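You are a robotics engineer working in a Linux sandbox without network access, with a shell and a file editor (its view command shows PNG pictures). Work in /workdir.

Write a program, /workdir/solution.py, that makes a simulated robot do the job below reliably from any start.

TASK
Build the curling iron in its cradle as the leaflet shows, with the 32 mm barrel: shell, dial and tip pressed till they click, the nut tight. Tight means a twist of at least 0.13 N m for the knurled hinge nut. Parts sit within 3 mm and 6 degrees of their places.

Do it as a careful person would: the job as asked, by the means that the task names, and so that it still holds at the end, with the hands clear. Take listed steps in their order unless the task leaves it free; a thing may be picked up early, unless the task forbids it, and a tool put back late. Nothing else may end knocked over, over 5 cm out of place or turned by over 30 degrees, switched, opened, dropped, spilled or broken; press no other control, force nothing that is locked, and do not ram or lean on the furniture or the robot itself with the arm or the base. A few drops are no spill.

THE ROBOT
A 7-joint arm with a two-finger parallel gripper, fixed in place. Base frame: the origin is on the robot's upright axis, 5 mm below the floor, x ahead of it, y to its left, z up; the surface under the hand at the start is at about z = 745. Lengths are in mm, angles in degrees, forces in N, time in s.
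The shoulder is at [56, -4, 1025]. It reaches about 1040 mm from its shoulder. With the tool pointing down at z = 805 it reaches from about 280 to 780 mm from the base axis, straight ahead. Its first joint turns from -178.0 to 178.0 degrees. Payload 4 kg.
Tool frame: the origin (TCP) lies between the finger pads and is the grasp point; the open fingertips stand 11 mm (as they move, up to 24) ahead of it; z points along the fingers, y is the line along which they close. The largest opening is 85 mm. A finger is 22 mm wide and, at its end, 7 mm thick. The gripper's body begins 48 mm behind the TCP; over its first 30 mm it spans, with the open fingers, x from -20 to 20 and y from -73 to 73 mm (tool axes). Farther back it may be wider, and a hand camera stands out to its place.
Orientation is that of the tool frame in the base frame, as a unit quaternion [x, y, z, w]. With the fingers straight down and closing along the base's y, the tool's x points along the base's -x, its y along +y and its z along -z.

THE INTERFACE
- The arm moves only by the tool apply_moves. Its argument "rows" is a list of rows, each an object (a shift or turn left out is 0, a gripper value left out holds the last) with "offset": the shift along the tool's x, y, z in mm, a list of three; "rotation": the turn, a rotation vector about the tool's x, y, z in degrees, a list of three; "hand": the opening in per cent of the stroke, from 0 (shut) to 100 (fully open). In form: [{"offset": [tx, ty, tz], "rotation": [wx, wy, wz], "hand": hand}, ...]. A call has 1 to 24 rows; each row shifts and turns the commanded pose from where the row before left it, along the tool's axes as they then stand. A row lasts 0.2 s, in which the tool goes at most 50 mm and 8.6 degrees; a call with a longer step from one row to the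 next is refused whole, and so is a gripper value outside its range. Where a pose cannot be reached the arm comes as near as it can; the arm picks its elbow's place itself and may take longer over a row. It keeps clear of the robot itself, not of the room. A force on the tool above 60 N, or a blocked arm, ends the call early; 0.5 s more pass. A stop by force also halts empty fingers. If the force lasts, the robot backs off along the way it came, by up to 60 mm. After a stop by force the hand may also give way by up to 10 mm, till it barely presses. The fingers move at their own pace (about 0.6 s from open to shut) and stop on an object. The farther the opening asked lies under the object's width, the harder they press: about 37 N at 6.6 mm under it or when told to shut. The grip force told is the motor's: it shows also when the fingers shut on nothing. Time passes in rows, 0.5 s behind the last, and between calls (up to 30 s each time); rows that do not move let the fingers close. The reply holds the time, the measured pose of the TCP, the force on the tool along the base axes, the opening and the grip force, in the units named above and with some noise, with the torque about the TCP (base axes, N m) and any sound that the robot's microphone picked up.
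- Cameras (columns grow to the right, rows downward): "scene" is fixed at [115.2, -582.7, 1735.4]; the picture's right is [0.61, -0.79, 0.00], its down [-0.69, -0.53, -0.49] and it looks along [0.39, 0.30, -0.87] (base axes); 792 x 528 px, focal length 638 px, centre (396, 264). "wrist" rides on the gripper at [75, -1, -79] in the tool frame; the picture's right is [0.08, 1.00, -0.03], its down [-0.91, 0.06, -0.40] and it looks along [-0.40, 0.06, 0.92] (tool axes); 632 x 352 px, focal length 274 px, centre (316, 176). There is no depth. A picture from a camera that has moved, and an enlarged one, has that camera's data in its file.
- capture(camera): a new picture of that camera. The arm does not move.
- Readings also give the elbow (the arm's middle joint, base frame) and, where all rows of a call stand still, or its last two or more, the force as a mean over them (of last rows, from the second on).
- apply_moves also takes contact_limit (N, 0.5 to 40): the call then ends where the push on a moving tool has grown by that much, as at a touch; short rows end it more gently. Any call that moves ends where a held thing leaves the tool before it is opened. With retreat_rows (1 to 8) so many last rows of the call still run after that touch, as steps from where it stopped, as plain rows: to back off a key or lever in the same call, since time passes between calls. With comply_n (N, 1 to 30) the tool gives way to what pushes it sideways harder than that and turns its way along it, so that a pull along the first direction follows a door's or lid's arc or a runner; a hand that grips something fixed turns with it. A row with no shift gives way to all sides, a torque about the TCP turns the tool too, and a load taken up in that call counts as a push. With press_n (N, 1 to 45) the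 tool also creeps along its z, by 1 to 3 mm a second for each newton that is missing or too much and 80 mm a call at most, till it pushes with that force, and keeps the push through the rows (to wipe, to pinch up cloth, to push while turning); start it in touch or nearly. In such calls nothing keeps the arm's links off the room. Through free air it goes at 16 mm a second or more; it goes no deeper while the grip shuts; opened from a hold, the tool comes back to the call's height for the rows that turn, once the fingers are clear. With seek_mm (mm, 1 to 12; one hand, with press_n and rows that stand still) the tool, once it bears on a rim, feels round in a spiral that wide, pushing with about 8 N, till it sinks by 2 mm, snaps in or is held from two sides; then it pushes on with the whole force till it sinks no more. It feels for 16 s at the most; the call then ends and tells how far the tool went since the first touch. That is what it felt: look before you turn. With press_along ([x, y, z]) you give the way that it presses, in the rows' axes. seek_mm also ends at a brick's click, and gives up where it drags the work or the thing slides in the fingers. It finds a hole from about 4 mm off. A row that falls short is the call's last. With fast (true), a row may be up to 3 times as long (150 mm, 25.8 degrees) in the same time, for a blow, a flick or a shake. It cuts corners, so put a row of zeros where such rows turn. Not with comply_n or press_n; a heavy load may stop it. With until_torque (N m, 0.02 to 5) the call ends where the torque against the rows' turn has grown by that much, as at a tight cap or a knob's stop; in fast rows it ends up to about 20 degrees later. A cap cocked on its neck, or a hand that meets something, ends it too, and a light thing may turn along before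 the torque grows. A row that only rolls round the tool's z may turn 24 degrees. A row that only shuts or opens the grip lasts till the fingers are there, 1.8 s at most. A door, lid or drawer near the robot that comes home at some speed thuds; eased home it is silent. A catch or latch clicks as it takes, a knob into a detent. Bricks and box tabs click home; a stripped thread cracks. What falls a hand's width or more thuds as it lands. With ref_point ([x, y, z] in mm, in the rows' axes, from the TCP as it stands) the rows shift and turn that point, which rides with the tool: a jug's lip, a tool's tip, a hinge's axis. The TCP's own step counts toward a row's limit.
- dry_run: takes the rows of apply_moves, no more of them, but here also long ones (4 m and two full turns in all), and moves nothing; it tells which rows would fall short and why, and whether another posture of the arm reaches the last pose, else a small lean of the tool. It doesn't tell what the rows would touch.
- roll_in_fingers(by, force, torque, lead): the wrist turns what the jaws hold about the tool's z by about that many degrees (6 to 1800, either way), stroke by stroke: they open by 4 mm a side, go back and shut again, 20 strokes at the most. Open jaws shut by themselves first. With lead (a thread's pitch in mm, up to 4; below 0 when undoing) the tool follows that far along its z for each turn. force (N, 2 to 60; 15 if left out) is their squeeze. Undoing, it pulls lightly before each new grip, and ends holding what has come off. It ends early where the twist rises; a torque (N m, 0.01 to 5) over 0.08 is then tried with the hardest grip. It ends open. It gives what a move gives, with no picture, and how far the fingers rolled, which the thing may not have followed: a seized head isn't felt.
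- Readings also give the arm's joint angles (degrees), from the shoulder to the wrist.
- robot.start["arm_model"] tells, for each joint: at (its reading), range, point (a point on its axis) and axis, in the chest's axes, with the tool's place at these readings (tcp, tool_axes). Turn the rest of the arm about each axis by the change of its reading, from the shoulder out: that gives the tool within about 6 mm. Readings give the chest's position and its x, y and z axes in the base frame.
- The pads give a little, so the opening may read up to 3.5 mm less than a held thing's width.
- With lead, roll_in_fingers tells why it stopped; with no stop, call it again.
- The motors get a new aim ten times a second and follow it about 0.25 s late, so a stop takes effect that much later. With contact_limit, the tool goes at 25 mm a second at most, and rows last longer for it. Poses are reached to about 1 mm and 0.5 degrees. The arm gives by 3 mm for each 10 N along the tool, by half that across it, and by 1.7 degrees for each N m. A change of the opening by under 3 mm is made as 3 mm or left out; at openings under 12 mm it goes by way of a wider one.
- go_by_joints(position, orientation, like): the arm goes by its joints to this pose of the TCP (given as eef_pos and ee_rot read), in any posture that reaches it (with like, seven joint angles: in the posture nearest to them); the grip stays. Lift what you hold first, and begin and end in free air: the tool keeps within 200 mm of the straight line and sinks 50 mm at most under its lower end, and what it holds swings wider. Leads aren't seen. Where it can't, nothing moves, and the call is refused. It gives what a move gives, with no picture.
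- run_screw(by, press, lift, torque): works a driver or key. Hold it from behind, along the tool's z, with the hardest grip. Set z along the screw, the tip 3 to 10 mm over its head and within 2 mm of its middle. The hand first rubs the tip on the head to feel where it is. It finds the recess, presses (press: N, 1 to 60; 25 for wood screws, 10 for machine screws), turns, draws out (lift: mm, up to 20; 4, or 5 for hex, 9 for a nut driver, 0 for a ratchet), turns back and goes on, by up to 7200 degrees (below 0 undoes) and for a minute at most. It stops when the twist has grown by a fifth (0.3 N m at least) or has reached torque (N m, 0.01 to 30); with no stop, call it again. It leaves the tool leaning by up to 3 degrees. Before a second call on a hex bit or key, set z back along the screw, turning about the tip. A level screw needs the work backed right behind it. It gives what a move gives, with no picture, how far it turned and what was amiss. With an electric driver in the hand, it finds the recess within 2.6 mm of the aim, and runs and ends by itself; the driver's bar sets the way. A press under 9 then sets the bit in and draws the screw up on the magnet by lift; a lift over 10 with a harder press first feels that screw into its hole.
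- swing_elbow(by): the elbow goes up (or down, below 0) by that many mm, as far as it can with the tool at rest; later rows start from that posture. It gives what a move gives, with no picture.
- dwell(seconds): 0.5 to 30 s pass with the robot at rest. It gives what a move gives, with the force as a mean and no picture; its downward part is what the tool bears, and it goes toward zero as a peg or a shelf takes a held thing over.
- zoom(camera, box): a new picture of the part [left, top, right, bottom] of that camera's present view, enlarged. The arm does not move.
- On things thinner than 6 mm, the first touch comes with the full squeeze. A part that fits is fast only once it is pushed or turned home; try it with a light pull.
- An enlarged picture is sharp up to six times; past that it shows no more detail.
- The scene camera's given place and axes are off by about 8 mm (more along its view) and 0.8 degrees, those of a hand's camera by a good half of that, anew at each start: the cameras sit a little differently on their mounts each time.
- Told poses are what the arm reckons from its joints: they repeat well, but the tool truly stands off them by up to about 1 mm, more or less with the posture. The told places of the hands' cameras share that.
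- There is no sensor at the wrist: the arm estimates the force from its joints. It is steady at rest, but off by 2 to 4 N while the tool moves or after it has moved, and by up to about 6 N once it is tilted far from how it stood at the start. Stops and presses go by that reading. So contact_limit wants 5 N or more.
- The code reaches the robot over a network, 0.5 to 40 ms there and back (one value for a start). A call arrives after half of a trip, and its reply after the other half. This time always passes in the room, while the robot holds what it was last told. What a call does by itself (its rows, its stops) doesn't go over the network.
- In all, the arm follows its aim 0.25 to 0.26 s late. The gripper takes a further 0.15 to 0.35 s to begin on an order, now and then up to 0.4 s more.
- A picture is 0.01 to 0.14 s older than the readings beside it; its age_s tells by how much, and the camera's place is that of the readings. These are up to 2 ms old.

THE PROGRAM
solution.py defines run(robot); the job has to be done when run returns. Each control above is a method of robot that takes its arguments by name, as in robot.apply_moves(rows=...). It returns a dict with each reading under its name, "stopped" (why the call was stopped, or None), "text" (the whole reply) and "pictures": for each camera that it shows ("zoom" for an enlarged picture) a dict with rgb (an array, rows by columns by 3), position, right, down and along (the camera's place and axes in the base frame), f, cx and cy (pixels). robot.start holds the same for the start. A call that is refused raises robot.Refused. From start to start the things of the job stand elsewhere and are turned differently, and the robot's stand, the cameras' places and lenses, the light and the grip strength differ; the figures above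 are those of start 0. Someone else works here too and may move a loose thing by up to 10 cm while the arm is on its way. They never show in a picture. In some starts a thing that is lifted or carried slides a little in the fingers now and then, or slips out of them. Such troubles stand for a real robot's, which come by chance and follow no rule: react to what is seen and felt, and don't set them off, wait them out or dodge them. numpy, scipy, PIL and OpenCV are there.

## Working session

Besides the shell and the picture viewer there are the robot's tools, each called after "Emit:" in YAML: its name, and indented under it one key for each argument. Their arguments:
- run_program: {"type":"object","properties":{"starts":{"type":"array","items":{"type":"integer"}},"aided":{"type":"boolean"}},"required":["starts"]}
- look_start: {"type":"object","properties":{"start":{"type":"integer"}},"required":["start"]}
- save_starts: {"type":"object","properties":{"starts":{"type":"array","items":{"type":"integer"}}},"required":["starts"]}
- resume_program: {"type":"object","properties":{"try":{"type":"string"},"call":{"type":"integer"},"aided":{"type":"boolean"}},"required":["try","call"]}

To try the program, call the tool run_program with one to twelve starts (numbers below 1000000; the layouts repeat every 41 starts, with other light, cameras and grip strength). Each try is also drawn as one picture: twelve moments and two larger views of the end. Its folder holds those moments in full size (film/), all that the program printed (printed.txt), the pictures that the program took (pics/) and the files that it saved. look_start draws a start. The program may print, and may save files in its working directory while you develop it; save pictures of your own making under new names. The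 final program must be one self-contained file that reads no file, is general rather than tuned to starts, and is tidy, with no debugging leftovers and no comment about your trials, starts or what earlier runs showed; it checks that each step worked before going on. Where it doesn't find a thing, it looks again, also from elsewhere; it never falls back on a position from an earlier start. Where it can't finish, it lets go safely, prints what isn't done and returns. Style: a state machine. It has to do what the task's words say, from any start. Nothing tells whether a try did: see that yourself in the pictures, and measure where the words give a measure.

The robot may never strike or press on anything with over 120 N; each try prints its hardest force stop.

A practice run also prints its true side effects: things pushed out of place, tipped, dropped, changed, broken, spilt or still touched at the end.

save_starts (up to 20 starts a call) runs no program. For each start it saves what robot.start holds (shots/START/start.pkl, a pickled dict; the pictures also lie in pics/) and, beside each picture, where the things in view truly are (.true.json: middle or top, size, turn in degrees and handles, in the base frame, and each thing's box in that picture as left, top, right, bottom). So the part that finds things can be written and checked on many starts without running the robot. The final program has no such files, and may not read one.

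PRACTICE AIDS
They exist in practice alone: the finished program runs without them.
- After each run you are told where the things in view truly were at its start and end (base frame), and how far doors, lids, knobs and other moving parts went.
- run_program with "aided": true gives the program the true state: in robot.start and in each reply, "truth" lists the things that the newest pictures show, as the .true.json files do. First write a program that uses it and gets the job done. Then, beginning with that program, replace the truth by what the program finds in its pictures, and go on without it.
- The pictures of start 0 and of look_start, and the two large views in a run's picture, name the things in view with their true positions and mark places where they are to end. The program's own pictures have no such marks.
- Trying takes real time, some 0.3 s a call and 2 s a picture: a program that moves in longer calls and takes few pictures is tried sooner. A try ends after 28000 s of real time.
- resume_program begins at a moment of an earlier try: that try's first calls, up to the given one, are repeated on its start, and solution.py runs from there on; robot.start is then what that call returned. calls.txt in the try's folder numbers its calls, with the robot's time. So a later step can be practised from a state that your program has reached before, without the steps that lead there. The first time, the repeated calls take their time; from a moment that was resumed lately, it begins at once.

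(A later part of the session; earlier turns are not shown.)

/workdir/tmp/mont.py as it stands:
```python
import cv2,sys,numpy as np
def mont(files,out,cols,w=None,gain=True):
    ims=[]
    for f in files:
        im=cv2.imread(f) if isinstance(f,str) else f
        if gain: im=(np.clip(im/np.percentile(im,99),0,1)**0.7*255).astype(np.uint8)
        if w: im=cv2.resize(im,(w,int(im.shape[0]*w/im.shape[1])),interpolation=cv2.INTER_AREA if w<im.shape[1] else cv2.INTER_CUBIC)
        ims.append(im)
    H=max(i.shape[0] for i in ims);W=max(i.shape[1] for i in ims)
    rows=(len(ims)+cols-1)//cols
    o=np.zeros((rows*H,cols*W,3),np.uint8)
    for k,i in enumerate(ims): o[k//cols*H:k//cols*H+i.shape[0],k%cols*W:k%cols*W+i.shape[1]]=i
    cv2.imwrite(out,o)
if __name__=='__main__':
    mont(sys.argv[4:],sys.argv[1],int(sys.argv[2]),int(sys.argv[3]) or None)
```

```bash
cd /workdir && cat src/models.py src/find.py src/parts.py
```

```text
# ---------------------------------------------------------------- the things of the job
# Each stands on its z = 0, with x toward the cord end of the finished iron.

def guide(shape, lo, hi, inner, outer, top, axis=0):
    """A wall on the cradle's plate with a lead-in on its inner side."""
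    lead = inner + 1.45 * np.sign(outer - inner)
    shape.prism([(inner, 8), (outer, 8), (outer, top), (lead, top), (inner, top - 3.8)], lo, hi, axis)


def cradle_shape():
    s = Shape(3).box(-170, 199.4, -65.6, 39.4, 0, 8).box(-28.4, 170.2, -18.5, 18.5, 8, 16.8)
    for k in (-1, 1):
        guide(s, 3.6, 25.6, k * 18.35, k * 24.5, 30)
        guide(s, 145.8, 167.6, k * 18.35, k * 24.5, 30)
        guide(s, 114.85, 134.7, k * 9.9 - 44, k * 13.4 - 44, 40.2)
        s.box(-7, -1, k * 12.1, k * 19.9, 16.8, 27.5)
    guide(s, -18.5, 18.5, 170, 176.2, 24.6, axis=1)
    s.box(114.85, 134.7, -53.9, -34.1, 8, 30).box(-125.7, -105.9, -7.75, 7.75, 8, 17)
    return s.box(-192, -170, -24.5, -1.7, 0, 3.6).box(199.4, 221.4, -24.5, -1.7, 0, 3.6)


def lower_shell_shape():
    s = Shape().box(-81.15, 81.15, -12.4, 12.4, 0, 8.35)
    for k in (-1, 1):
        s.prism([(k * 12.4, 0), (k * 15.4, 0), (k * 18, 3.3), (k * 18, 17), (k * 12.4, 17)], -85.2, 85.2, 0)
        s.box(k * 85.2, k * 81.15, -7.9, 7.9, 0, 9.3)
        for j in (-1, 1):
            s.box(j * 85.2, j * 81.15, k * 7.9, k * 12.4, 0, 17)
    s.box(-58.7, -56.4, -12.4, 12.4, 8.35, 14.8).box(55.3, 57.6, -12.4, 12.4, 8.35, 14.8)
    s.box(-112.6, -85.2, -10.7, 10.7, 0, 5.2)
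    return s.lathe((-102.35, 0, 0), Z, [(5.2, 3), (48.2, 3), (49.2, 2)])


def barrel_shape(radius=16):
    z = radius + .5
    s = Shape().box(-14, 12.9, -10.9, 10.9, z - 11.7, z + 16.8).ring((0, 0, z + 16.8), Z, 3.6)
    angles, corner = np.arange(6) * np.pi / 3, (radius + .3) / np.sin(np.pi / 3)
    s.prism(np.c_[corner * np.cos(angles), z + corner * np.sin(angles)], -23, -14, 0)
    s.lathe((0, 0, z), X, [(-143.3, radius - 1), (-142.3, radius), (-23, radius)])
    s.lathe((0, 0, z), X, [(-154.4, 7.9), (-143.3, 7.9)])
    return s.box(12.9, 21.9, -5.6, 5.6, z - 6, z + 6).box(21.9, 42.2, -11.7, 11.7, z - 8.2, z + 8.2)


def board_shape():
    s = Shape().box(-54.7, 54.7, -11.8, 11.8, 0, 1.6).box(-10, 13.2, -8.7, 8.7, 1.6, 18.8)
    s.box(-38.4, -20.8, -7.85, 7.85, 1.6, 16.2).lathe((-29.6, 0, 0), Z, [(16.2, 3), (34.6, 3), (35.6, 2)])
    s.box(24.7, 36.3, -5.8, 5.8, 1.6, 11.3).lathe((30.5, 0, 0), Z, [(11.3, 1.85), (19.9, 1.85)])
    for k, y in product((-1, 1), (-7, 0, 7)):
        s.mark(k * 45, k * 50.8, y - 1, y + 1, 2.2)
    return s


def swivel_shape():
    s = Shape(1.2).box(-10.3, 10.3, -11.55, 11.55, 0, 17.6)
    return s.lathe((0, 0, 9.2), X, [(10.3, 6.9), (24.4, 6.9), (26.4, 8.5), (41, 8.5)])


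def button_shape():
    return Shape(1).lathe((0, 0, 0), Z, [(0, 9), (2.8, 9), (2.8, 5.9), (18, 5.9), (19, 4.9)])


def upper_shell_shape():
    side = [(17.8, 0), (17.8, 9.1), (15.5, 14.7), (9.9, 17)]
    s = Shape().prism(side + [(-y, z) for y, z in side[::-1]], -85.1, 85.1, 0, edges=False)
    for k in (-1, 1):
        s.lathe((0, k * 9.9, 9.1), X, [(-85.1, 7.9), (85.1, 7.9)], rims=False)
        s.line((k * 85.1, -9.9, 17), (k * 85.1, 9.9, 17)).line((-85.1, k * 17.8, 0), (85.1, k * 17.8, 0))
        for j in (-1, 1):
            s.line(*[(k * 85.1, j * y, z) for y, z in side])
    return s.ring((-30, 0, 17), Z, 4).ring((30, 0, 17), Z, 7).mark(61, 67.2, -9.15, 9.15, 17.4)


def dial_shape():
    return Shape(1).lathe((0, 0, 0), Z, [(0, 10.4), (14, 10.4)])


def clamp_shape():
    s = Shape().lathe((0, 0, 0), Z, [(20.8, 10), (25, 10)]).ring((0, 0, 25), Z, 3.45)
    s.lathe((0, -44, 8.5), X, [(78.2, 3.9), (85.5, 8.5), (177.4, 8.5), (183.6, 5.8)])
    wire = [(7, -16.5, 22.9), (13.6, -30.2, 22.7), (47, -44, 8.5), (78.2, -44, 8.5)]
    for a, b in zip(wire, wire[1:]):
        s.rod(a, b, 2.7)
    s.prism([(-8, -1.4), (-39, 5.4), (-39, 11.6), (-8, 8)], 20.8, 25)
    s.box(9, 20.5, -3.6, 3.6, 20.8, 25, at=flat(yaw=-66.6))
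    arc = np.radians(np.linspace(-10.5, 63.6, 5))
    outer, inner = (np.c_[r * np.cos(arc), 3.5 + r * np.sin(arc)] for r in (18.8, 17.3))
    for i in range(4):
        s.prism([outer[i], outer[i + 1], inner[i + 1], inner[i]], -137.3, -23.8, 0, edges=False)
    for x in (-137.3, -23.8):
        s.line(*[(x, *p) for p in outer])
    for p in (outer[0], outer[-1], inner[0], inner[-1]):
        s.line((-137.3, *p), (-23.8, *p))
    return s


def nut_shape():
    s = Shape(1).lathe((0, 0, 0), Z, [(3.6, 10.5), (14, 10.5)]).ring((0, 0, 14), Z, 3.1)
    return s.lathe((0, 0, 0), Z, [(0, 6), (3.6, 6)], rims=False)


def tip_shape():
    s = Shape(1).lathe((0, 0, 15.75), X, [(-12.9, 11.6), (-7.4, 15.75), (12.9, 15.75)])
    return s.ring((12.9, 0, 15.75), X, 8.35)


def leaflet_shape():
    s = Shape(8).prism([(-96.5, 0), (97, 0), (55, 265)], -210, 210, 0, edges=False)
    return s.line((-210, 55, 265), (-210, -96.5, 1), (210, -96.5, 1), (210, 55, 265), (-210, 55, 265))


def fingertips(gap):
    """How far the fingertips stand ahead of the TCP at this opening."""
    return np.interp(gap, (13, 25, 42, 59, 85), (24.3, 23.6, 21.5, 18.3, 11.3))


@lru_cache(None)
def hand_shape(gap):
    """The fingers with their linkage and the gripper's body, in the tool frame."""
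    s, tip, g = Shape(), fingertips(gap), gap / 2
    for k in (-1, 1):
        s.box(-11.5, 11.5, k * (g - .6), k * (g + 6.7), tip - 37.5, tip + .3, edges=False)
        s.box(-7.5, 7.5, k * (g + 6), k * (g + 13), tip - 46, tip - 8, edges=False)
        knuckle = [(g, tip - 43), (g + 13, tip - 43), (24, -85), (4, -85)]
        link = [(g + 13, tip - 45), (g + 28, tip - 45), (58 + .35 * g, tip - 78), (58 + .35 * g, -95), (30, -95)]
        for outline, half in ((knuckle, 19.5), (link, 13.5)):
            s.prism([(k * y, z) for y, z in outline], -half, half, 0, edges=False)
    s.box(40, 104, -22, 22, -125, -90, edges=False).box(40, 95, -48, 48, -185, -135, edges=False)
    return s.box(-20, 20, -38, 38, -80, -48, edges=False).box(-40, 40, -45, 45, -350, -78, edges=False)


# ---------------------------------------------------------------- finding things on the table

BLACK, RED, BRASS, GREEN, BLUE, GREY = range(6)


def colours(rgb, span):
    """How much each pixel looks like each of the six colours; black is what is dark and narrower than the span."""
    r, g, b = np.log(rgb + 12).transpose(2, 0, 1)
    light = np.maximum(np.maximum(r, g), b)
    tint = light - np.minimum(np.minimum(r, g), b)
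    dark = cv2.morphologyEx(light, cv2.MORPH_CLOSE, np.ones((span, span))) - light
    signs = [np.minimum(dark - .4, .6 - tint), r - g - .2, np.minimum(g - b - .1, .2 + r - g),
             np.minimum(g - r - .15, g - b), np.minimum(b - r - .3, b - g - .1), np.minimum(.45 - tint, .8 - dark)]
    return np.clip(np.stack(signs) * 4, 0, 1)


class Chart:
    """What a set of shots shows over a part of the table: colours and level edges, height by height."""

    CELL, RIM = 2, 260

    def __init__(self, shots, table, corner, size):
        self.shots, self.table, self.corner = shots, table, np.array(corner, float)
        self.cells = tuple(int(s / self.CELL) for s in size)
        x, y = np.meshgrid(*map(np.arange, self.cells))
        ground = np.dstack([x * self.CELL + corner[0], y * self.CELL + corner[1], 0 * x + table])
        self.views, self.layers = [], {}
        for shot in shots:
            rgb = shot.sample(shot.project(ground), .5)
            slope = [cv2.Sobel(np.log(rgb + 12), -1, i, 1 - i) for i in (1, 0)]
            edge = np.sum((slope[0] + 1j * slope[1]) ** 2, 2)
            edge /= cv2.dilate(abs(edge), np.ones((3, 3))) + .06
            sparse = ground[2::4, 2::4]
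            steep = (shot.cam[2, 3] - table) / norm(sparse - shot.cam[:3, 3])
            weight = shot.shows(sparse.reshape(-1, 3)).reshape(steep.shape) * steep ** 3
            weight = cv2.resize(cv2.erode(weight, np.ones((3, 3))), self.cells)
            channels = np.float32([*colours(rgb, 29), edge.real, edge.imag, np.ones_like(weight)] * weight)
            self.views.append((shot.cam[:3, 3], channels))

    def layer(self, height, step):
        """Six colours and eight directions of edges as all shots agree on them at one height, in cells of the step."""
        if (height, step) not in self.layers:
            total = 0
            for eye, channels in self.views:
                scale = 1 - height / (eye[2] - self.table)
                warp = np.c_[scale * np.eye(2), (1 - scale) * (eye[:2] - self.corner) / self.CELL]
                total += np.array([cv2.warpAffine(c, warp, self.cells) for c in channels])
            k = step // self.CELL
            *tints, real, imag = [cv2.GaussianBlur(c / (total[-1] + .2), (0, 0), .55 * k)[::k, ::k] for c in total[:-1]]
            edges = [k ** .6 * (real * np.cos(a) + imag * np.sin(a)) for a in np.arange(8) * np.pi / 4]
            self.layers[height, step] = [np.pad(np.float32(c), self.RIM // step) for c in tints + edges]
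        return self.layers[height, step]

    def candidates(self, thing, taken=(), count=7):
        """The likeliest poses of a thing that stands upright on the table, where no (shape, pose) is taken."""
        eye = 1e5 * Z
        P, D = thing.shape.edges(eye)
        level = np.flatnonzero((abs(D[:, 2]) < .5) & ~thing.shape.hides(P, eye) & (P[:, 2] < 100))
        level = level[::max(1, len(level) // 70)]
        radius = norm(P[:, :2]).max()
        step = 2 if radius < 60 else 4 if radius < 200 else 6
        rim = self.RIM // step
        tints, spots = zip(*thing.colours)
        points = np.vstack([P[level], spots])
        layers = [self.layer(int(round(z / 3 / step) * 3 * step), step) for z in points[:, 2]]
        ny, nx = np.array(layers[0][0].shape) - 2 * rim
        best, best_yaw = np.zeros((2, ny, nx), np.float32)
        for yaw in np.arange(0, 360, 360 if thing.round else np.degrees(1.4 * step / radius)):
            bins = 6 + np.round((heading(D[level].T) + 90 + yaw) / 22.5).astype(int) % 8
            cells = np.round(apply(flat(yaw=yaw), points)[:, :2] / step).astype(int) + rim
            sums = np.zeros((2, ny, nx), np.float32)
            for layer, channel, (x, y) in zip(layers, [*bins, *tints], cells):
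                sums[int(channel < 6)] += layer[channel][y:y + ny, x:x + nx]
            score = sums[0] / len(level) * (sums[1] / len(tints) + .15)
            best_yaw[score > best] = yaw
            best = np.maximum(best, score)
        found, foot = [], P[level] * (1, 1, .3)
        while len(found) < count and best.max() > .03:
            y, x = np.unravel_index(best.argmax(), best.shape)
            T = flat(*self.corner + step * np.array([x, y]), self.table, best_yaw[y, x])
            if not any(np.mean(shape.distance(apply(inv(K) @ T, foot)) < 3) > .3 for shape, K in taken):
                fit = match(self.shots, thing, T)
                found.append((best[y, x] * fit.share ** 2, fit.pose))
            cv2.circle(best, (int(x), int(y)), 7, -1, -1)
        return [T for _, T in sorted(found, key=lambda pair: -pair[0])]


def match(shots, thing, T, flips=None):
    """The best fit of a thing that stands on the table within a few mm of a pose or of one of its flips."""
    shots = [s for s in shots if s.shows(apply(T, thing.shape.cloud)).mean() > .15]
    shots = sorted(shots, key=lambda s: norm(s.cam[:3, 3] - T[:3, 3]) / s.f)[:3]
    turn = 0 if thing.round else 280 / norm(thing.shape.hull[:, :2]).max()
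    starts = [search(shots, thing.shape, T @ flat(yaw=yaw), (7, 5, 0, 0, 0, turn)) for yaw in flips or thing.flips]
    return max((refine(shots, thing.shape, S, (3, 3, .2, 0, 0, turn)) for S in starts), key=lambda fit: fit.share)


def by_pointer(shot, T):
    """The dial's pose, turned so that the dark line on its top points along its -x."""
    angles = np.arange(0, 360, .5)
    rays = np.c_[np.cos(np.radians(angles)), np.sin(np.radians(angles)), 0 * angles]
    points = rays[:, None] * np.linspace(4, 8.5, 12)[:, None] + 14 * Z
    light = shot.sample(shot.project(apply(T, points)), 1).mean((1, 2))
    dip = np.roll(light, 30) + np.roll(light, -30) - 2 * light
    dip = sum(np.roll(dip, k) for k in range(-8, 9))
    return T @ flat(yaw=angles[dip.argmax()] + 180)


# A grip: where the fingertips go in the part's frame, the width there, and the headings that the camera may have.
Grip = namedtuple('Grip', 'point width yaws')
ALONG, ANY = (0, 180), tuple(sorted(range(0, 360, 15), key=lambda yaw: abs((yaw + 90) % 180 - 90)))


@dataclass(eq=False)
class Thing:
    name: str
    shape: Shape
    colours: list = ()      # (colour, point) that it shows from above
    sure: float = .7        # the share of its edges that a close picture meets at least
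    round: bool = False
    flips: tuple = (0,)     # turns at which it looks much the same from afar
    margin: float = 0       # room to keep from it beyond the usual


@dataclass(eq=False)
class Part(Thing):
    host: Thing = None      # what it goes onto
    seat: tuple = ()        # its place in the host's frame
    way: tuple = (0, 0, -1)  # the direction in which it goes there
    entry: float = 12       # this far short of the seat it is still clear of everything
    rest: float = 0         # this far short of the seat it stops unless it is pressed or screwed
    fastening: str = 'release'
    grips: tuple = ()       # grips with which it can be put in
    handles: tuple = ()     # further grips, only to bring it to a better place


def spots(colour, a, b, n):
    return [(colour, p) for p in np.linspace(a, b, n)]


def cross(colour, radius, z):
    return spots(colour, (-radius, 0, z), (radius, 0, z), 2) + spots(colour, (0, -radius, z), (0, radius, z), 2)


def barrel_looks(radius, collar):
    return barrel_shape(radius), (spots(BRASS, (-135, -8, 1.7 * radius), (-30, 8, 1.7 * radius), 5)
                                  + spots(collar, (-18.5, -7, 2 * radius), (-18.5, 7, 2 * radius), 5))


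CRADLE = Thing('cradle', cradle_shape(), spots(GREY, (-160, -25, 8), (190, -25, 8), 6))
LEAFLET = Thing('leaflet', leaflet_shape(), margin=10, colours=(
    spots(BLACK, (120, -68, 50), (180, -68, 50), 4) + spots(BLACK, (-30, -66, 55), (15, -72, 43), 4)))
COLUMN = Thing('robot', Shape().lathe((0, 0, 0), Z, [(0, 75), (400, 75)]), margin=10)
THIN_BARREL = Thing('25 mm barrel', *barrel_looks(12.5, BLUE))
THICK_BARREL = Thing('38 mm barrel', *barrel_looks(19, GREEN))

LOWER = Part('lower shell', lower_shell_shape(), spots(BLACK, (-95, 0, 8), (80, 0, 8), 8), flips=ALONG,
             host=CRADLE, seat=(84.5, 0, 16.8), entry=17,
             grips=[Grip((x, 0, 3), 36, ALONG) for x in (-8, -25, 10, -42)],
             handles=[Grip((-102.35, 0, 20), 6, ANY), Grip((35, 0, 3), 36, ALONG)])
BARREL = Part('32 mm barrel', *barrel_looks(16, RED),
              host=LOWER, seat=(-102.35, 0, .4), entry=48,
              grips=[Grip((3, 0, 14), 21.8, (180,))], handles=[Grip((-60, 0, 5), 32, ALONG)])
BOARD = Part('board', board_shape(),
             spots(GREEN, (-42, 0, 2), (42, 0, 2), 2) + spots(BLUE, (-30, -5, 16), (-30, 5, 16), 2) + [(BLACK, (2, 0, 18))],
             host=LOWER, seat=(-.5, 0, 8.35), entry=13,
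             grips=[Grip((1.6, 0, 10.5), 17.4, ALONG)], handles=[Grip((-29.6, 0, 21), 6, ANY)])
SWIVEL = Part('swivel', swivel_shape(), spots(GREY, (-5, 0, 17), (35, 0, 17), 4), flips=(0, 90, 180, 270),
              host=LOWER, seat=(68.8, 0, 8.35), entry=13,
              grips=[Grip((0, 0, 10.2), 23.1, ALONG)],
              handles=[Grip((0, 0, 3), 23.1, (0, 180, 25, -25, 155, 205)), Grip((15.3, 0, 3), 51.3, (90, 270))])
BUTTON = Part('button', button_shape(), spots(RED, (0, 0, 6), (0, 0, 18), 2), round=True,
              host=BOARD, seat=(30.5, 0, 12.5), entry=11,
              grips=[Grip((0, 0, 8), 11.8, ANY)])
UPPER = Part('upper shell', upper_shell_shape(), spots(BLACK, (-75, 9, 16), (75, 9, 16), 8), flips=ALONG,
             host=LOWER, seat=(0, 0, 17), entry=31, rest=2, fastening='press',
             grips=[Grip((x, 0, 2.5), 35.6, ALONG) for x in (0, -15, 15, -30)],
             handles=[Grip((0, 0, 2.5), 35.6, (15, -15, 165, 195, 30, -30, 150, 210))])
DIAL = Part('dial', dial_shape(), cross(GREY, 7, 12), round=True,
            host=BOARD, seat=(-29.6, 0, 26.3), entry=13, rest=3, fastening='press',
            grips=[Grip((0, 0, 2.5), 21.5, ANY)])
CLAMP = Part('clamp', clamp_shape(),
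             spots(BLACK, (90, -44, 14), (175, -44, 14), 6) + spots(BRASS, (-130, 14, 14), (-30, 14, 14), 3), sure=.6,
             host=LOWER, seat=(-102.35, 0, 13), entry=20,
             grips=[Grip((62, -44, 2), 5.4, (180,))],
             handles=[Grip((62, -44, 2), 5.4, (0,)), Grip((100, -44, 2), 17, ALONG)])
NUT = Part('nut', nut_shape(), cross(BRASS, 7, 12), round=True,
           host=LOWER, seat=(-102.35, 0, 38.6), entry=14, rest=7, fastening='screw',
           grips=[Grip((0, 0, 4.5), 21.5, ANY)])
TIP = Part('tip', tip_shape(), cross(BLACK, 8, 20), flips=tuple(range(0, 360, 45)),
           host=BARREL, seat=(-156.2, 0, .75), way=(1, 0, 0), entry=15, rest=3, fastening='press',
           grips=[Grip((0, 0, 6), 31.5, ALONG)], handles=[Grip((0, 0, 6), 25.8, (90, 270))])

STEPS = [LOWER, BARREL, BOARD, SWIVEL, BUTTON, UPPER, DIAL, CLAMP, NUT, TIP]
PLAINEST_FIRST = [BARREL, THICK_BARREL, THIN_BARREL, BOARD, CLAMP, LOWER, UPPER, BUTTON, NUT, TIP, DIAL, SWIVEL]
```

```bash
cd /workdir && cat src/arm.py src/plan.py
```

```text
# ---------------------------------------------------------------- the arm

class Trouble(Exception):
    """A step didn't go as it should."""


class Kinematics:
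    """The arm's joints, to tell beforehand which poses it reaches with its elbow up."""

    def __init__(self, start):
        model = start['arm_model']
        chest = pose(start['chest position'], np.array(start['chest axes']).T)
        self.at, self.range = np.array(model['at']), np.array(model['range'])
        self.points = apply(chest, model['point'])
        self.axes = np.array(model['axis']) @ chest[:3, :3].T
        self.axes /= norm(self.axes)[:, None]
        self.tool = chest @ pose(model['tcp'], Rotation.from_matrix(np.array(model['tool_axes']).T).as_matrix())
        self.column = self.points[0] * (1, 1, 0)
        self.wrist = (self.tool[:3, 3] - self.points[5]) @ self.tool[:3, 2]

    def forward(self, joints):
        T, points, axes = np.eye(4), [], []
        for point, axis, angle in zip(self.points, self.axes, joints - self.at):
            points.append(apply(T, point))
            axes.append(T[:3, :3] @ axis)
            R = rot(axis * angle)
            T = T @ pose(point - R @ point, R)
        return T @ self.tool, np.array(points), np.array(axes)

    def joints(self, T):
        """Joint angles for this pose with room to spare, or None."""
        _, azimuth, _, spin, _, _ = self.polar(T)
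        q, ease = np.array([azimuth, 35, 0, 70, 0, 75, spin]), np.array([1, 1, .2, 1, 1, 1, 1])
        for _ in range(40):
            F, points, axes = self.forward(q)
            error = np.r_[T[:3, 3] - F[:3, 3], 5 * rotvec(T[:3, :3] @ F[:3, :3].T)]
            if norm(error) < .2:
                spare = np.minimum(q - self.range[:, 0], self.range[:, 1] - q)
                return q if spare.min() > 4 and spare[6] > 20 and q[3] > 22 else None
            J = np.vstack([np.cross(axes, F[:3, 3] - points).T, 286 * axes.T])
            step = ease * (J.T @ np.linalg.solve((J * ease) @ J.T + 25 * np.eye(6), error))
            q = q + np.degrees(step) * min(1, .4 / abs(step).max())
        return None

    def polar(self, T):
        """A pose as the wrist's radius and azimuth, the TCP's height, and the hand's spin and two leans."""
        wrist = T[:3, 3] - self.wrist * T[:3, 2] - self.column
        R = rot(-heading(wrist) * Z) @ T[:3, :3] @ rot(180 * X)
        lean = np.cross(Z, R[:, 2])
        lean *= np.degrees(np.arctan2(norm(lean), R[2, 2])) / max(norm(lean), 1e-9)
        return np.array([norm(wrist[:2]), heading(wrist), T[2, 3], heading(rot(-lean) @ R[:, 0]), *lean[:2]])

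    def from_polar(self, c):
        radius, azimuth, height, spin, *lean = c
        R = rot(azimuth * Z) @ rot((*lean, 0)) @ rot(spin * Z) @ rot(180 * X)
        position = self.column + radius * rot(azimuth * Z)[:, 0] + self.wrist * R[:, 2]
        return pose((*position[:2], height), R)

    def arc(self, A, B):
        """Poses from A to B, a row apart, round the robot's column and within the last joint's range."""
        a, b = self.polar(A), self.polar(B)
        radius, azimuth, height, spin, *lean = b - a
        way = norm([radius, np.radians(azimuth) * (max(a[0], b[0]) + 100), height]) + 5 * norm(lean)
        turn = abs(azimuth + spin) + norm(lean)
        n = max(1, int(np.ceil(way / 44)), int(np.ceil(turn / 8)))
        return [self.from_polar(a + (b - a) * (i + 1) / n) for i in range(n)]


class Arm:
    """The robot's controls in the base frame. `aim` is the pose that the arm was last told."""

    def __init__(self, robot):
        self.robot, self.heard = robot, ''
        self._read(robot.start)
        self.aim = self.pose
        self.kinematics = Kinematics(robot.start)
        picture = robot.start['pictures']['wrist']
        self.lens = dict(picture, rgb=np.zeros_like(picture['rgb']))
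        self.mount, self.camera_fix = inv(self.pose) @ camera_of(picture), np.eye(4)

    def _read(self, reply):
        self.reply, self.at_rest = reply, False
        self.pose = pose(reply['eef_pos'], Rotation.from_quat(reply['ee_rot']).as_matrix())

    def call(self, name, **arguments):
        reply = getattr(self.robot, name)(**arguments)
        if name not in ('capture', 'zoom'):
            self._read(reply)
            self.heard += reply['text']
        return reply

    def rest(self):
        if not self.at_rest:
            self.call('dwell', seconds=.6)
            self.at_rest = True

    @property
    def gap(self):
        return self.reply['finger_gap']

    def follow(self, poses, **options):
        """Pass through these poses, a row each. Tells whether the arm came to the end without a touch."""
        for i in range(0, len(poses), 24):
            path = [self.aim, *poses[i:i + 24]]
            steps = [change(A, B) for A, B in zip(path, path[1:])]
            rows = [{'offset': d[:3].tolist(), 'rotation': d[3:].tolist()} for d in steps]
            reply = self.call('apply_moves', rows=rows, **options)
            if 'as much as was asked' in (reply['stopped'] or ''):
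                self.aim = self._stopped_at(path)
                return False
            if reply['stopped'] or 'out of reach' in reply['text']:
                self.aim = self.pose
                raise Trouble(reply['stopped'] or 'out of reach')
            self.aim = path[-1]
        off = change(self.aim, self.pose)
        if 'contact_limit' not in options:
            self.aim = moved(self.aim, self.aim, off * (.5 if norm(off[:3]) < 1.2 else .9))
        return True

    def _stopped_at(self, path):
        """Where a stop leaves the aim: on a straight path, as far along it as the tool got."""
        start, way = path[0][:3, 3], path[-1][:3, 3] - path[0][:3, 3]
        if norm(change(path[0], path[-1])[3:]) > 1 or norm(way) < .1:
            return self.pose
        return pose(start + way * ((self.pose[:3, 3] - start) @ way) / (way @ way), path[-1][:3, :3])

    def line(self, T, step=44, **options):
        d = change(self.aim, T)
        n = max(1, int(np.ceil(norm(d[:3]) / step)), int(np.ceil(norm(d[3:]) / 8)))
        return self.follow([moved(self.aim, self.aim, d * (i + 1) / n) for i in range(n)], **options)

    def settle(self, T, way):
        """Go to a pose, and take up what the readings show it to be off across the way."""
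        for tolerance in (.25, .3, .35, .4, .5):
            self.line(T)
            if norm(np.cross(way, (T - self.pose)[:3, 3])) < tolerance:
                break

    def push(self, direction, force):
        """Push till the force is reached, and ease off there."""
        return not self.line(pose(direction * (12 + .6 * force)) @ self.aim, step=1.6, contact_limit=force)

    def raise_elbow(self):
        if abs(self.reply['joint angles'][2]) > 28:
            self.call('swing_elbow', by=300)

    def jump(self, T):
        """Go to a pose by the joints, into the posture with the elbow up."""
        self.call('go_by_joints', position=T[:3, 3].tolist(), like=self.kinematics.joints(T).tolist(),
                  orientation=Rotation.from_matrix(T[:3, :3]).as_quat().tolist())
        self.aim = T

    def open(self, gap):
        self.call('apply_moves', rows=[{'hand': min(100, gap / .85)}])

    def shut(self):
        self.open(0)

    def view(self, T):
        """The empty picture that the hand's camera would have at this pose of the tool."""
        camera = T @ self.mount
        axes = dict(zip(('right', 'down', 'along', 'position'), camera[:3].T))
        return Shot(dict(self.lens, **axes), self.camera_fix, [(hand_shape(round(self.gap)), T)])

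    def shot(self, box=None):
        """A picture of the hand's camera, whole or of a box in it. Its data tell the tool's pose best."""
        self.rest()
        if box is None:
            picture = self.call('capture', camera='wrist')['pictures']['wrist']
        else:
            picture = self.call('zoom', camera='wrist', box=[int(b) for b in box])['pictures']['zoom']
        self.pose = camera_of(picture) @ inv(self.mount)
        return Shot(picture, self.camera_fix, [(hand_shape(round(self.gap)), self.pose)])

    def shots(self, points, margin=6, most=3):
        """Enlarged pictures that together show these points, as far as they are in view."""
        view = self.view(self.pose)
        points = np.vstack([points + margin * k * axis for axis in (X, Y) for k in (-1, 1)])
        uv = view.project(points)
        uv = uv[(uv > -20).all(1) & (uv < view.size + 20).all(1)]
        if not len(uv):
            return []
        uv = np.clip(uv, 0, view.size)
        long_side = np.argmax(np.ptp(uv, axis=0) / view.size)
        count = int(np.clip(np.ceil(2.6 * np.ptp(uv[:, long_side]) / view.size[long_side]), 1, most))
        cuts = np.linspace(uv[:, long_side].min(), uv[:, long_side].max(), count + 1)
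        shots = []
        for lo, hi in zip(cuts, cuts[1:]):
            part = uv[(uv[:, long_side] > lo - 8) & (uv[:, long_side] < hi + 8)]
            if len(part):
                size = view.size * np.clip((np.ptp(part, axis=0) / view.size).max(), .2, 1)
                corner = np.clip((part.min(0) + part.max(0) - size) / 2, 0, view.size - size)
                shots.append(self.shot([*corner, *(corner + size)]))
        return shots


# ---------------------------------------------------------------- planning

Grasp = namedtuple('Grasp', 'tool width opening final')     # the tool's pose is in the part's frame


def backed(T, distance):
    """A tool pose drawn back along the fingers."""
    return T @ flat(z=-distance)


def tool_at(grip, yaw, pitch, roll, opening):
    """The tool's pose with the pads at the grip's point and no corner of a fingertip below it."""
    T = down((*grip.point[:2], 0), yaw, pitch, roll) @ flat(z=10 - fingertips(grip.width))
    corners = list(product((-11, 11), (-opening / 2 - 7, opening / 2 + 7), [fingertips(grip.width)]))
    return raised(T, grip.point[2] - apply(T, corners)[:, 2].min())


@lru_cache(None)
def grasps_of(part):
    """All ways to take a part, with their cost, the best first."""
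    options = []
    for rank, grip in enumerate([*part.grips, *part.handles]):
        leans = product((0, 10, 20, 30, 40, 50, -10, -20), (0, -6, 6))
        for (turn, yaw), (pitch, roll), spare in product(enumerate(grip.yaws), leans, (14, 8)):
            askew = 0 if grip.yaws is ANY else abs((yaw + 45) % 90 - 45)
            opening = min(85, round(grip.width + spare + 1.1 * askew))
            final = rank < len(part.grips) and not pitch and not roll
            cost = (4 * rank + .2 * turn + (14 - spare) + 60 * (not final)
                    + max(pitch, -2 * pitch) + 3 * abs(roll) + askew)
            options.append((cost, Grasp(tool_at(grip, yaw, pitch, roll, opening), grip.width, opening, final)))
    return sorted(options, key=lambda option: option[0])


class Bench:
    """Where the things stand, and where there is room between them."""

    def __init__(self, kinematics):
        self.kinematics = kinematics
        self.table = 740.
        self.at = {COLUMN: pose(kinematics.column + self.table * Z)}
        self.covered = []

    def note(self, thing, T):
        """Record a thing that was found on the table, which tells also that the table reaches there."""
        self.at[thing] = T
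        self.covered += list(apply(T, thing.shape.hull)[:, :2])

    def others(self, *skip):
        return [(thing.shape, T) for thing, T in self.at.items() if thing not in skip]

    def room(self, shape, T, *skip):
        """How far a shape at this pose is from the nearest thing, at least."""
        room = 60.
        mine = apply(T, shape.hull)
        for thing, K in self.at.items():
            local, hull = apply(inv(K), mine), thing.shape.hull
            apart = np.maximum(local.min(0) - hull.max(0), hull.min(0) - local.max(0)).max()
            if thing not in skip and apart - thing.margin < room:
                room = min(room, shape.distance(apply(inv(T) @ K, thing.shape.cloud)).min() - thing.margin,
                           thing.shape.distance(apply(inv(K) @ T, shape.cloud)).min() - thing.margin)
        return room

    def reaches(self, *poses):
        """Whether the arm gets to all these poses with its forearm clear of the leaflet."""
        for T in poses:
            joints = self.kinematics.joints(T)
            if joints is None:
                return False
            points = self.kinematics.forward(joints)[1]
            forearm = np.linspace(points[3], points[5], 8)
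            if LEAFLET in self.at and LEAFLET.shape.distance(apply(inv(self.at[LEAFLET]), forearm)).min() < 75:
                return False
        return True

    def grasp(self, part, T, limit=np.inf, failed=()):
        """The best way to take a part at this pose, or None."""
        best, elsewhere = None, self.at.get(part)
        self.at[part] = T
        for cost, grasp in grasps_of(part):
            if cost >= limit:
                break
            G, hand = T @ grasp.tool, hand_shape(grasp.opening)
            radius, _, _, spin, _, _ = self.kinematics.polar(G)
            if not 235 < radius < 735 or abs(spin) > 165 or apply(G, hand.hull)[:, 2].min() < self.table + 1:
                continue
            room = min(self.room(hand, backed(G, d)) for d in (0, 15, 35, 60, 90))
            cost += 8 * max(0, 6 - room) + 200 * max(0, 1.5 - room) + 30 * sum(grasp is f for f in failed)
            if (room > -.5 and cost < limit and self.room(hand, raised(G, 80), part) > 3
                    and self.reaches(G, backed(G, 90), raised(G, 90))):
                best, limit = grasp, cost
        self.at.pop(part) if elsewhere is None else self.at.update({part: elsewhere})
        return best

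    def free_place(self, part, held, tool, opening):
        """A pose on the table, near by, where the held part can be put down and then taken from straight above."""
        now, column = tool @ held, self.kinematics.column
        outline = cv2.convexHull(np.float32(self.covered))
        options = []
        for radius, azimuth, turn in product(range(330, 680, 30), range(-110, 70, 4), range(-90, 91, 30)):
            yaw = heading(now[:, 0]) + azimuth - heading(now[:3, 3] - column) + turn
            T = flat(*(column + radius * rot(azimuth * Z)[:, 0])[:2], self.table, yaw)
            options.append((norm((T - now)[:2, 3]) + abs(turn), T))
        options.sort(key=lambda option: option[0])
        for room, (_, T) in product((30, 12), options):
            G = T @ inv(held)
            if (self.room(part.shape, T) > room and self.room(hand_shape(opening), G) > room / 2
                    and all(cv2.pointPolygonTest(outline, p[:2], False) > 0 for p in apply(T, part.shape.hull))
                    and self.reaches(G, raised(G, 90)) and self.grasp(part, T, limit=15)):
                return T
        raise Trouble('no free place on the table')

    def route(self, A, B, load):
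        """A way from A to B, up, across and down, as low as is safe. The load lists (shape, pose in the tool frame)."""
        k = self.kinematics
        points = np.vstack([apply(T, shape.hull) for shape, T in load])

        def over(T, height):
            return raised(T, max(0, self.table + height - apply(T, points)[:, 2].min()))

        def drawn_in(T, radius):
            c = k.polar(T)
            return k.from_polar([radius, *c[1:]])

        def room(S):
            return min(self.room(shape, S @ T) for shape, T in load)

        for height, radius in product((40, 60, 85, 130, 300), (None, 500, 420, 340)):
            stops = [over(A, height), over(B, height)]
            ends = [(max(room(S), 4) - 3, S[:3, 3]) for S in stops]
            if radius:
                stops[1:1] = [drawn_in(T, radius) for T in stops]
            across = [T for P, Q in zip(stops, stops[1:]) for T in k.arc(P, Q)]
            if self.reaches(*stops) and all(room(S) > min(14, *(least + .05 * norm(S[:3, 3] - end) for least, end in ends))
                                            for S in [stops[0], *across]):
                return k.arc(A, stops[0]) + across + k.arc(stops[-1], B)
        raise Trouble('no free way')
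```

```bash
cd /workdir && cat src/job.py; cat src/dev.py 2>/dev/null || cat dev.py
```

```text
# ---------------------------------------------------------------- the job

class Job:
    """A state machine: each state is a method that returns the next state, or raises Trouble."""

    def __init__(self, robot):
        self.arm = Arm(robot)
        self.bench = Bench(self.arm.kinematics)
        self.todo = list(STEPS)
        self.overview = []      # the newest shots of the whole table
        self.grasp = None       # how the part is, or is to be, taken
        self.held = None        # the pose of the held part in the tool frame
        self.goal = None        # the tool's pose at which the held part is in its seat
        self.failed = []        # grasps that went wrong
        self.setbacks = 0

    @property
    def part(self):
        return self.todo[0]

    def run(self):
        state = self.find_cradle
        while state:
            try:
                state = state()
            except (Trouble, self.arm.robot.Refused) as trouble:
                print(f'{state.__name__}: {trouble}')
                self.setbacks += 1
                state = None if state == self.finish else self.recover if self.setbacks < 4 else self.finish
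        print('Not done: ' + ', '.join(part.name for part in self.todo) if self.todo else 'The curling iron is built.')

    # ------------------------------------------------------------ moving and looking

    def load(self):
        """What rides with the tool, as (shape, pose in the tool frame)."""
        hand = [(hand_shape(round(self.arm.gap)), np.eye(4))]
        return hand if self.held is None else hand + [(self.part.shape, self.held)]

    def travel(self, T):
        self.arm.follow(self.bench.route(self.arm.aim, T, self.load()))
        self.arm.raise_elbow()

    def behind(self, shots, thing):
        """These shots, with all that may hide the thing in them."""
        hand, *held = [(shape, self.arm.pose @ T) for shape, T in self.load()]
        for shot in shots:
            shot.hiders = [hand] + (held if thing in self.bench.at else []) + self.bench.others(thing, COLUMN)
        return shots

    def close_ups(self, thing, T, margin=6):
        return self.behind(self.arm.shots(apply(T, thing.shape.cloud), margin), thing)

    def overlook(self, radius, azimuth, side):
        """A picture from high above; the side (1 or -1) tells which way round the camera looks."""
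        self.travel(self.arm.kinematics.from_polar((radius, azimuth, self.bench.table + 380, 90 * side, 0, 0)))
        return self.arm.shot()

    def survey(self):
        """Pictures of the whole table, from the other side each time."""
        side = 1 if self.overview and self.side < 0 else -1
        self.side = side
        self.arm.shut()
        self.overview = [self.overlook(560 + 25 * (side + 1), azimuth + 8 * side, side) for azimuth in range(65, -101, -15)]

    def chart(self, shots, corner=(-180, -1020), size=(1224, 1728)):
        for shot in shots:
            shot.cam = shot.told @ self.arm.camera_fix
            shot.hiders[1:] = [(LEAFLET.shape, self.bench.at[LEAFLET])] if LEAFLET in self.bench.at else []
        return Chart(shots, self.bench.table, corner, size)

    def locate(self, thing, chart):
        """Look closely at the likeliest places of a thing, and note where it is."""
        self.bench.at.pop(thing, None)
        for T in chart.candidates(thing, self.bench.others())[:3]:
            cloud = apply(T, thing.shape.cloud)
            views = [s for s in chart.shots if s.shows(cloud).any()]
            if not views:
                continue
            view = max(views, key=lambda s: s.shows(cloud, 10).mean() / norm(s.cam[:3, 3] - cloud.mean(0)) ** .5)
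            self.travel(view.hiders[0][1])
            fit = match(self.close_ups(thing, T, 35 if len(thing.flips) > 1 else 10), thing, T)
            if fit.share > thing.sure:
                self.bench.note(thing, fit.pose)
                return True
        return False

    def sight(self, part):
        """Measure a part that lies where it was last seen. Tells whether it does."""
        T = self.bench.at[part]
        shots = self.close_ups(part, T)
        fit = match(shots, part, T, flips=(0,))
        if fit.share > part.sure:
            self.bench.at[part] = by_pointer(shots[0], fit.pose) if part is DIAL else fit.pose
        return fit.share > part.sure

    def sight_cradle(self):
        """Measure the cradle from this posture of the arm, and with it all that is built so far."""
        at = self.bench.at
        fit = refine(self.behind([self.arm.shot()], CRADLE), CRADLE.shape, at[CRADLE], (.7, .7, .5, 0, 0, .1))
        shift = fit.pose @ inv(at[CRADLE])
        for thing in [CRADLE, *STEPS[:len(STEPS) - len(self.todo)]]:
            at[thing] = shift @ at[thing]

    def sight_held(self, free):
        shots, tool = self.close_ups(self.part, self.arm.pose @ self.held), self.arm.pose
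        for shot in shots:
            shot.cam = shots[-1].cam
        if free[4]:
            refine(shots, self.part.shape, tool @ self.held, (3, .3, 3, 0, 3, .2), tool @ flat(z=18))
        fit = refine(shots, self.part.shape, tool @ self.held, free, tool @ flat(z=18))
        return Fit(inv(tool) @ fit.pose, *fit[1:])

    def seat(self, part):
        return self.bench.at[part.host] @ pose(part.seat)

    def aim_at_seat(self):
        """Set the goal; a part that is the same all round goes in with the camera toward the barrel's end."""
        seat = self.seat(self.part)
        if self.part in (BUTTON, NUT):
            seat = seat @ flat(yaw=180 - heading(inv(self.held)[:, 0]))
        self.goal = seat @ inv(self.held)

    @property
    def way(self):
        return self.bench.at[self.part.host][:3, :3] @ self.part.way

    def short_of_goal(self, distance):
        return pose(-distance * self.way) @ self.goal

    @property
    def missing(self):
        """How far the held part still is from its seat."""
        return (self.goal - self.arm.pose)[:3, 3] @ self.way

    # ------------------------------------------------------------ states

    def find_cradle(self):
        arm, bench, k = self.arm, self.bench, self.arm.kinematics
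        arm.line(raised(arm.aim, bench.table + 350 - arm.aim[2, 3]))
        arm.jump(k.from_polar((470, -20, bench.table + 350, -30, 0, 0)))
        self.survey()
        bench.at.pop(LEAFLET, None)
        chart = self.chart(self.overview, (100, -900), (900, 1260))
        for thing in (CRADLE, LEAFLET):
            found = chart.candidates(thing, bench.others(thing))
            if not found:
                raise Trouble(f'the {thing.name} is not in sight')
            bench.at[thing] = found[0]
        T = search(self.overview, CRADLE.shape, bench.at[CRADLE], (8, 8, 12, 0, 0, 1.5))
        bench.at[CRADLE] = refine(self.overview, CRADLE.shape, T, (9, 9, 9, 0, 0, 2), widths=(3, 2, 1)).pose
        return self.calibrate_camera

    def calibrate_camera(self):
        arm, bench = self.arm, self.bench
        middle = apply(bench.at[CRADLE], (30, -25, 130))
        azimuth = heading(middle - arm.kinematics.column)
        arm.open(85)
        shots = []
        for spin, pitch in ((-145, 0), (-90, 22), (-90, -22), (-30, 0), (30, 0), (90, 22), (90, -22), (145, 0)):
            self.travel(down(middle, azimuth + spin, pitch))
            shots.append(arm.shot())
        T, fix, share = calibrate(shots, CRADLE.shape, bench.at[CRADLE], arm.camera_fix)
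        if share < .6:
            raise Trouble('the cradle is not where it seemed to be')
        arm.camera_fix, bench.table = fix, T[2, 3]
        bench.note(CRADLE, T)
        arm.shut()
        return self.take_stock

    def take_stock(self):
        bench = self.bench
        T = bench.at.pop(LEAFLET)
        found = self.chart(self.overview, T[:2, 3] - 300, (600, 600)).candidates(LEAFLET, count=2)
        bench.note(LEAFLET, found[0] if found else T)
        for again in (False, True):
            missing = [thing for thing in PLAINEST_FIRST if thing not in bench.at]
            if missing:
                if again:
                    self.survey()
                chart = self.chart(self.overview)
                for thing in missing:
                    self.locate(thing, chart)
        return self.approach

    def look_for_part(self):
        """Look round the place where the part was last, then over the whole table."""
        last = self.bench.at.pop(self.part, self.arm.pose)
        radius, azimuth, *_ = self.arm.kinematics.polar(down(last[:3, 3], 0))
        self.arm.shut()
        shots = [self.overlook(np.clip(radius, 350, 600), azimuth + turn, -1) for turn in (10, -5, -20)]
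        if not self.locate(self.part, self.chart(shots, last[:2, 3] - 300, (600, 600))):
            self.survey()
            if not self.locate(self.part, self.chart(self.overview)):
                raise Trouble(f'the {self.part.name} is not in sight')
        return self.approach

    def approach(self):
        arm, bench, part = self.arm, self.bench, self.part
        if part not in bench.at:
            return self.look_for_part
        self.grasp = bench.grasp(part, bench.at[part], failed=self.failed)
        if not self.grasp:
            raise Trouble(f'the {part.name} cannot be reached')
        arm.open(self.grasp.opening)
        tool = bench.at[part] @ self.grasp.tool
        self.travel(backed(tool, 90))
        for distance in (90, 35):
            arm.line(backed(tool, distance), **({} if distance == 90 else {'contact_limit': 12}))
            before = bench.at[part]
            if not self.sight(part):
                raise Trouble(f'the {part.name} is no longer where it was')
            after = bench.at[part]
            tool = (pose((after - before)[:3, 3]) if part.round else after @ inv(before)) @ tool
        self.goal = tool
        return self.take

    def take(self):
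        arm, part, grasp = self.arm, self.part, self.grasp
        arm.settle(backed(self.goal, 30), self.goal[:3, 2])
        free = arm.line(self.goal, contact_limit=10) or norm((self.goal - arm.pose)[:3, 3]) < 2
        if free:
            arm.shut()
        if not free or not -3 < arm.gap - grasp.width < (2 if grasp.final else 15):
            self.failed.append(grasp)
            arm.open(grasp.opening)
            arm.line(backed(self.goal, 60))
            raise Trouble(f'the fingers did not get hold of the {part.name}')
        T = self.bench.at.pop(part)
        off = change(arm.pose, self.goal)
        self.held = pose(off[:3] * (1, 0, 1)) @ inv(self.goal) @ T
        if grasp.final:
            self.held = self.sight_held((1, .3, 0, 0, 0, 0 if part.round else .2)).pose
        arm.line(raised(arm.aim, 25), step=13)
        return self.carry if grasp.final else self.set_down

    def set_down(self):
        arm, bench, part = self.arm, self.bench, self.part
        T = bench.free_place(part, self.held, arm.aim, self.grasp.opening)
        tool = T @ inv(self.held)
        self.travel(raised(tool, 20))
        arm.line(raised(tool, -3), step=3, contact_limit=7)
        arm.open(self.grasp.opening)
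        bench.at[part], self.held = T, None
        arm.line(raised(arm.aim, 60), step=20)
        return self.approach

    def carry(self):
        arm, bench, part = self.arm, self.bench, self.part
        self.aim_at_seat()
        self.travel(raised(self.short_of_goal(part.entry), 18))
        self.sight_cradle()
        if part.host is not CRADLE:
            host, T = part.host, bench.at[part.host]
            bench.at[host] = refine(self.close_ups(host, T), host.shape, T, (.5, .5, 0, 0, 0, .1)).pose
        spin = 0 if part.round else 1
        self.held = self.sight_held((1, .3, 0, 0, .5 * spin, .2 * spin)).pose
        self.aim_at_seat()
        return self.insert

    def insert(self):
        """Ease the part in; where it bears on a rim, lift it and try again a little to the side."""
        arm, part = self.arm, self.part
        sides = np.array(across(self.way))
        grid = np.array(list(product(np.arange(-2.4, 2.5, .2), repeat=2))) @ sides
        chance, clear = np.exp(-norm(grid) / .6), part.entry
        arm.heard = ''
        for _ in range(25):
            arm.settle(pose(grid[chance.argmax()]) @ self.short_of_goal(clear), self.way)
            arm.line(pose((clear + 4) * self.way) @ arm.aim, step=1.2, contact_limit=6)
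            if part.rest + .8 < self.missing < 5:
                arm.push(self.way, 11)
            if self.missing < part.rest + 1.6:
                return getattr(self, part.fastening)
            tried = (arm.pose - self.short_of_goal(self.missing))[:3, 3]
            chance *= 1 - .9 * np.exp(-(norm(grid - tried) / .5) ** 4)
            clear = self.missing + 2.5
            arm.line(pose(-2.5 * self.way) @ arm.aim)
        arm.line(self.short_of_goal(part.entry + 3), step=5)
        raise Trouble(f'the {part.name} does not go in')

    def press(self):
        for force in (12, 20, 30, 40):
            if 'snap' not in self.arm.heard:
                self.arm.push(self.way, force)
        if 'snap' not in self.arm.heard:
            print('NO SNAP')
        return self.release

    def screw(self):
        arm = self.arm
        for _ in range(6):
            reply = arm.call('roll_in_fingers', by=1800, force=20, torque=.2, lead=1)
            arm.aim = arm.pose
            if reply['stopped']:
                break
        return self.release

    def release(self):
        arm, part = self.arm, self.part
        arm.open(self.grasp.width + 8)
        self.bench.at[part], self.held = self.goal @ self.held, None
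        arm.line(raised(arm.aim, 25), step=9)
        arm.line(raised(arm.aim, 35))
        return self.check

    def check(self):
        bench, part = self.bench, self.part
        self.sight_cradle()
        seat = self.seat(part)
        shots = self.close_ups(part, seat)
        spin = 0 if part.round else 1
        refine(shots, part.shape, seat, (2, 2, 2, 1, 3, 2 * spin))
        fit = refine(shots, part.shape, seat, (2, 2, 0, 0, 0, 2 * spin))
        bench.at[part] = fit.pose
        self.todo.pop(0)
        self.setbacks = 0
        return self.approach if self.todo else self.finish

    def recover(self):
        """After trouble: put down what is held, and look afresh."""
        arm = self.arm
        if not self.bench.covered:
            return self.find_cradle
        if self.held is not None and arm.gap < self.grasp.width - 3:
            self.held = None
        if self.held is not None:
            return self.set_down
        return self.look_for_part

    def finish(self):
        arm = self.arm
        radius, azimuth, _, spin, _, _ = arm.kinematics.polar(arm.aim)
        self.travel(arm.kinematics.from_polar((420, azimuth, self.bench.table + 300, np.clip(spin, -120, 120), 0, 0)))


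def run(robot):
    Job(robot).run()


# ---- development hooks
import pickle, time, sys, os, traceback
np.set_printoptions(precision=2, suppress=True, linewidth=200)
LOG, LINES, NOW = [], [], {}
def say(*a): LINES.append(' '.join(str(x) for x in a))
_print = print
def print(*a):
    say('!!', *a); _print(NOW['job'].arm.n, NOW['job'].todo[0].name if NOW['job'].todo else '', *a)
def xyy(T): return np.r_[T[:3, 3], Rotation.from_matrix(T[:3, :3]).as_euler('ZYX', degrees=True)]
_call, _shot = Arm.call, Arm.shot
def call(self, name, **a):
    self.n = getattr(self, 'n', 0) + 1
    r = _call(self, name, **a)
    if r.get('truth'): self.truth = r['truth']
    if name not in ('capture', 'zoom'):
        base = 'clock eef_pos ee_rot ft_force moment finger_gap gripper_force joint elbow chest mean joints stopped truth'.split()
        extra = [l for l in r['text'].split('\n') if l.strip() and l.split(':')[0].split()[0] not in base]
        job = NOW['job']; fine = NOW.get('state') in FINE
        if name != 'swing_elbow' and (extra or r['stopped'] or (fine and 'contact_limit' in a) or a.get('rows', [{}])[0].get('hand') == 0 and NOW.get('state') == 'take'):
            e = ''
            if fine: e = 'err %s' % (job.bench.at[CRADLE][:3, :3].T @ (self.pose - job.goal)[:3, 3])
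            say('     ', self.n, name[:5], a.get('contact_limit', ''), e, 'F', r.get('mean force', r['ft_force']), 'gap', r['finger_gap'], (r['stopped'] or '').split(': the force on the tool changed')[0], ' | '.join(extra))
    return r
FINE = ('insert', 'press', 'screw', 'release', 'press_on_top')
def shot(self, box=None):
    s = _shot(self, box)
    self.k = getattr(self, 'k', 0) + 1
    s.meta = dict(k=self.k, n=self.n, kind='wrist' if box is None else 'zoom', T=self.pose, gap=self.gap, fix=self.camera_fix)
    return s
Arm.call, Arm.shot = call, shot
ALL = [CRADLE, LEAFLET, COLUMN, *PLAINEST_FIRST]
BYSHAPE = {id(t.shape): t for t in ALL}
def record(tag, shots, thing, T, fit):
    LOG.append(dict(tag=tag, shots=[s.meta for s in shots], name=thing.name, T=fit.pose, T0=T, share=fit.share, part=NOW['job'].todo[0].name if NOW['job'].todo else '', state=NOW['state'],
                    hiders=[(BYSHAPE[id(s)].name, K) for s, K in shots[0].hiders[1:] if id(s) in BYSHAPE] if shots else [], truth=getattr(NOW['job'].arm, 'truth', None)))
    job = NOW['job']; F = T
    if tag == 'sight_held': F = pose(T[:3, 3], job.arm.pose[:3, :3])
    say('   #%d' % (len(LOG) - 1), tag, thing.name, len(shots), '%.2f' % fit.share, change(T, fit.pose, F))
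_refine, _match, _calibrate = refine, match, calibrate
def refine(shots, shape, T, *a, **k):
    fit = _refine(shots, shape, T, *a, **k); tag = sys._getframe(1).f_code.co_name
    if hasattr(Job, tag) and id(shape) in BYSHAPE: record(tag, shots, BYSHAPE[id(shape)], T, fit)
    return fit
def match(shots, thing, T, *a, **k):
    fit = _match(shots, thing, T, *a, **k); tag = sys._getframe(1).f_code.co_name
    if hasattr(Job, tag): record(tag, shots, thing, T, fit)
    return fit
def calibrate(*a):
    r = _calibrate(*a); say('   calib', xyy(r[0])[:4], change(np.eye(4), r[1]), '%.2f' % r[2]); return r
def traced(name):
    inner = getattr(Job, name)
    def state(self):
        NOW['state'] = name; t = time.process_time()
        more = ''
        if name == 'take': more = 'polar %s final %s opening %s width %s' % (self.arm.kinematics.polar(self.goal).round(), self.grasp.final, self.grasp.opening, self.grasp.width)
        say(getattr(self.arm, 'n', 0), 't%.0f cpu%.0f' % (self.arm.reply['clock'], t), name.upper(), self.todo[0].name if self.todo else '', more)
        SNAPS.append(snapshot(self, name))
        return inner(self)
    state.__name__ = name
    setattr(Job, name, state)
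SNAPS = []
def snapshot(job, state):
    d = {k: v for k, v in vars(job).items() if k not in ('arm', 'bench', 'todo', 'overview', 'failed', 'grasp')}
    return pickle.loads(pickle.dumps(dict(n=getattr(job.arm, 'n', 0), state=state, job=d, todo=[p.name for p in job.todo], grasp=job.grasp and tuple(job.grasp), at={t.name: T for t, T in job.bench.at.items()}, table=job.bench.table,
        covered=cv2.convexHull(np.float32(job.bench.covered))[:, 0] if job.bench.covered else [], fix=job.arm.camera_fix, aim=job.arm.aim, mount=job.arm.mount, start=NOW['start'])))
_names = list(vars(Job))
for _n in _names[_names.index('find_cradle'):]:
    if not _n.startswith('_'): traced(_n)
def run(robot):
    S = globals().get('RESUME')
    if S:
        now = robot.start; robot.start = dict(S['start']); robot.start['pictures'] = {'wrist': dict(S['start']['pictures']['wrist'], rgb=np.zeros((352, 632, 3), np.uint8))}
    NOW['start'] = dict(robot.start, truth=None, pictures={'wrist': dict(robot.start['pictures']['wrist'], rgb=None)})
    job = NOW['job'] = Job(robot)
    if S:
        by = {t.name: t for t in ALL}; a = job.arm; a._read(now); a.aim, a.camera_fix, a.n = S['aim'], S['fix'], S['n']
        vars(job).update(S['job']); job.todo = [by[n] for n in S['todo']]; job.grasp = S['grasp'] and Grasp(*S['grasp'])
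        job.bench.at = {by[n]: T for n, T in S['at'].items()}; job.bench.table = S['table']; job.bench.covered = list(S['covered'])
        job.find_cradle = getattr(job, S['state'])
    try: job.run()
    except Exception: print(traceback.format_exc()[-900:])
    finally:
        _print('cpu %.0f' % time.process_time())
        pickle.dump(LOG, open('log.pkl', 'wb')); pickle.dump(SNAPS, open('snaps.pkl', 'wb')); open('log.txt', 'w').write('\n'.join(LINES) + '\n')
```

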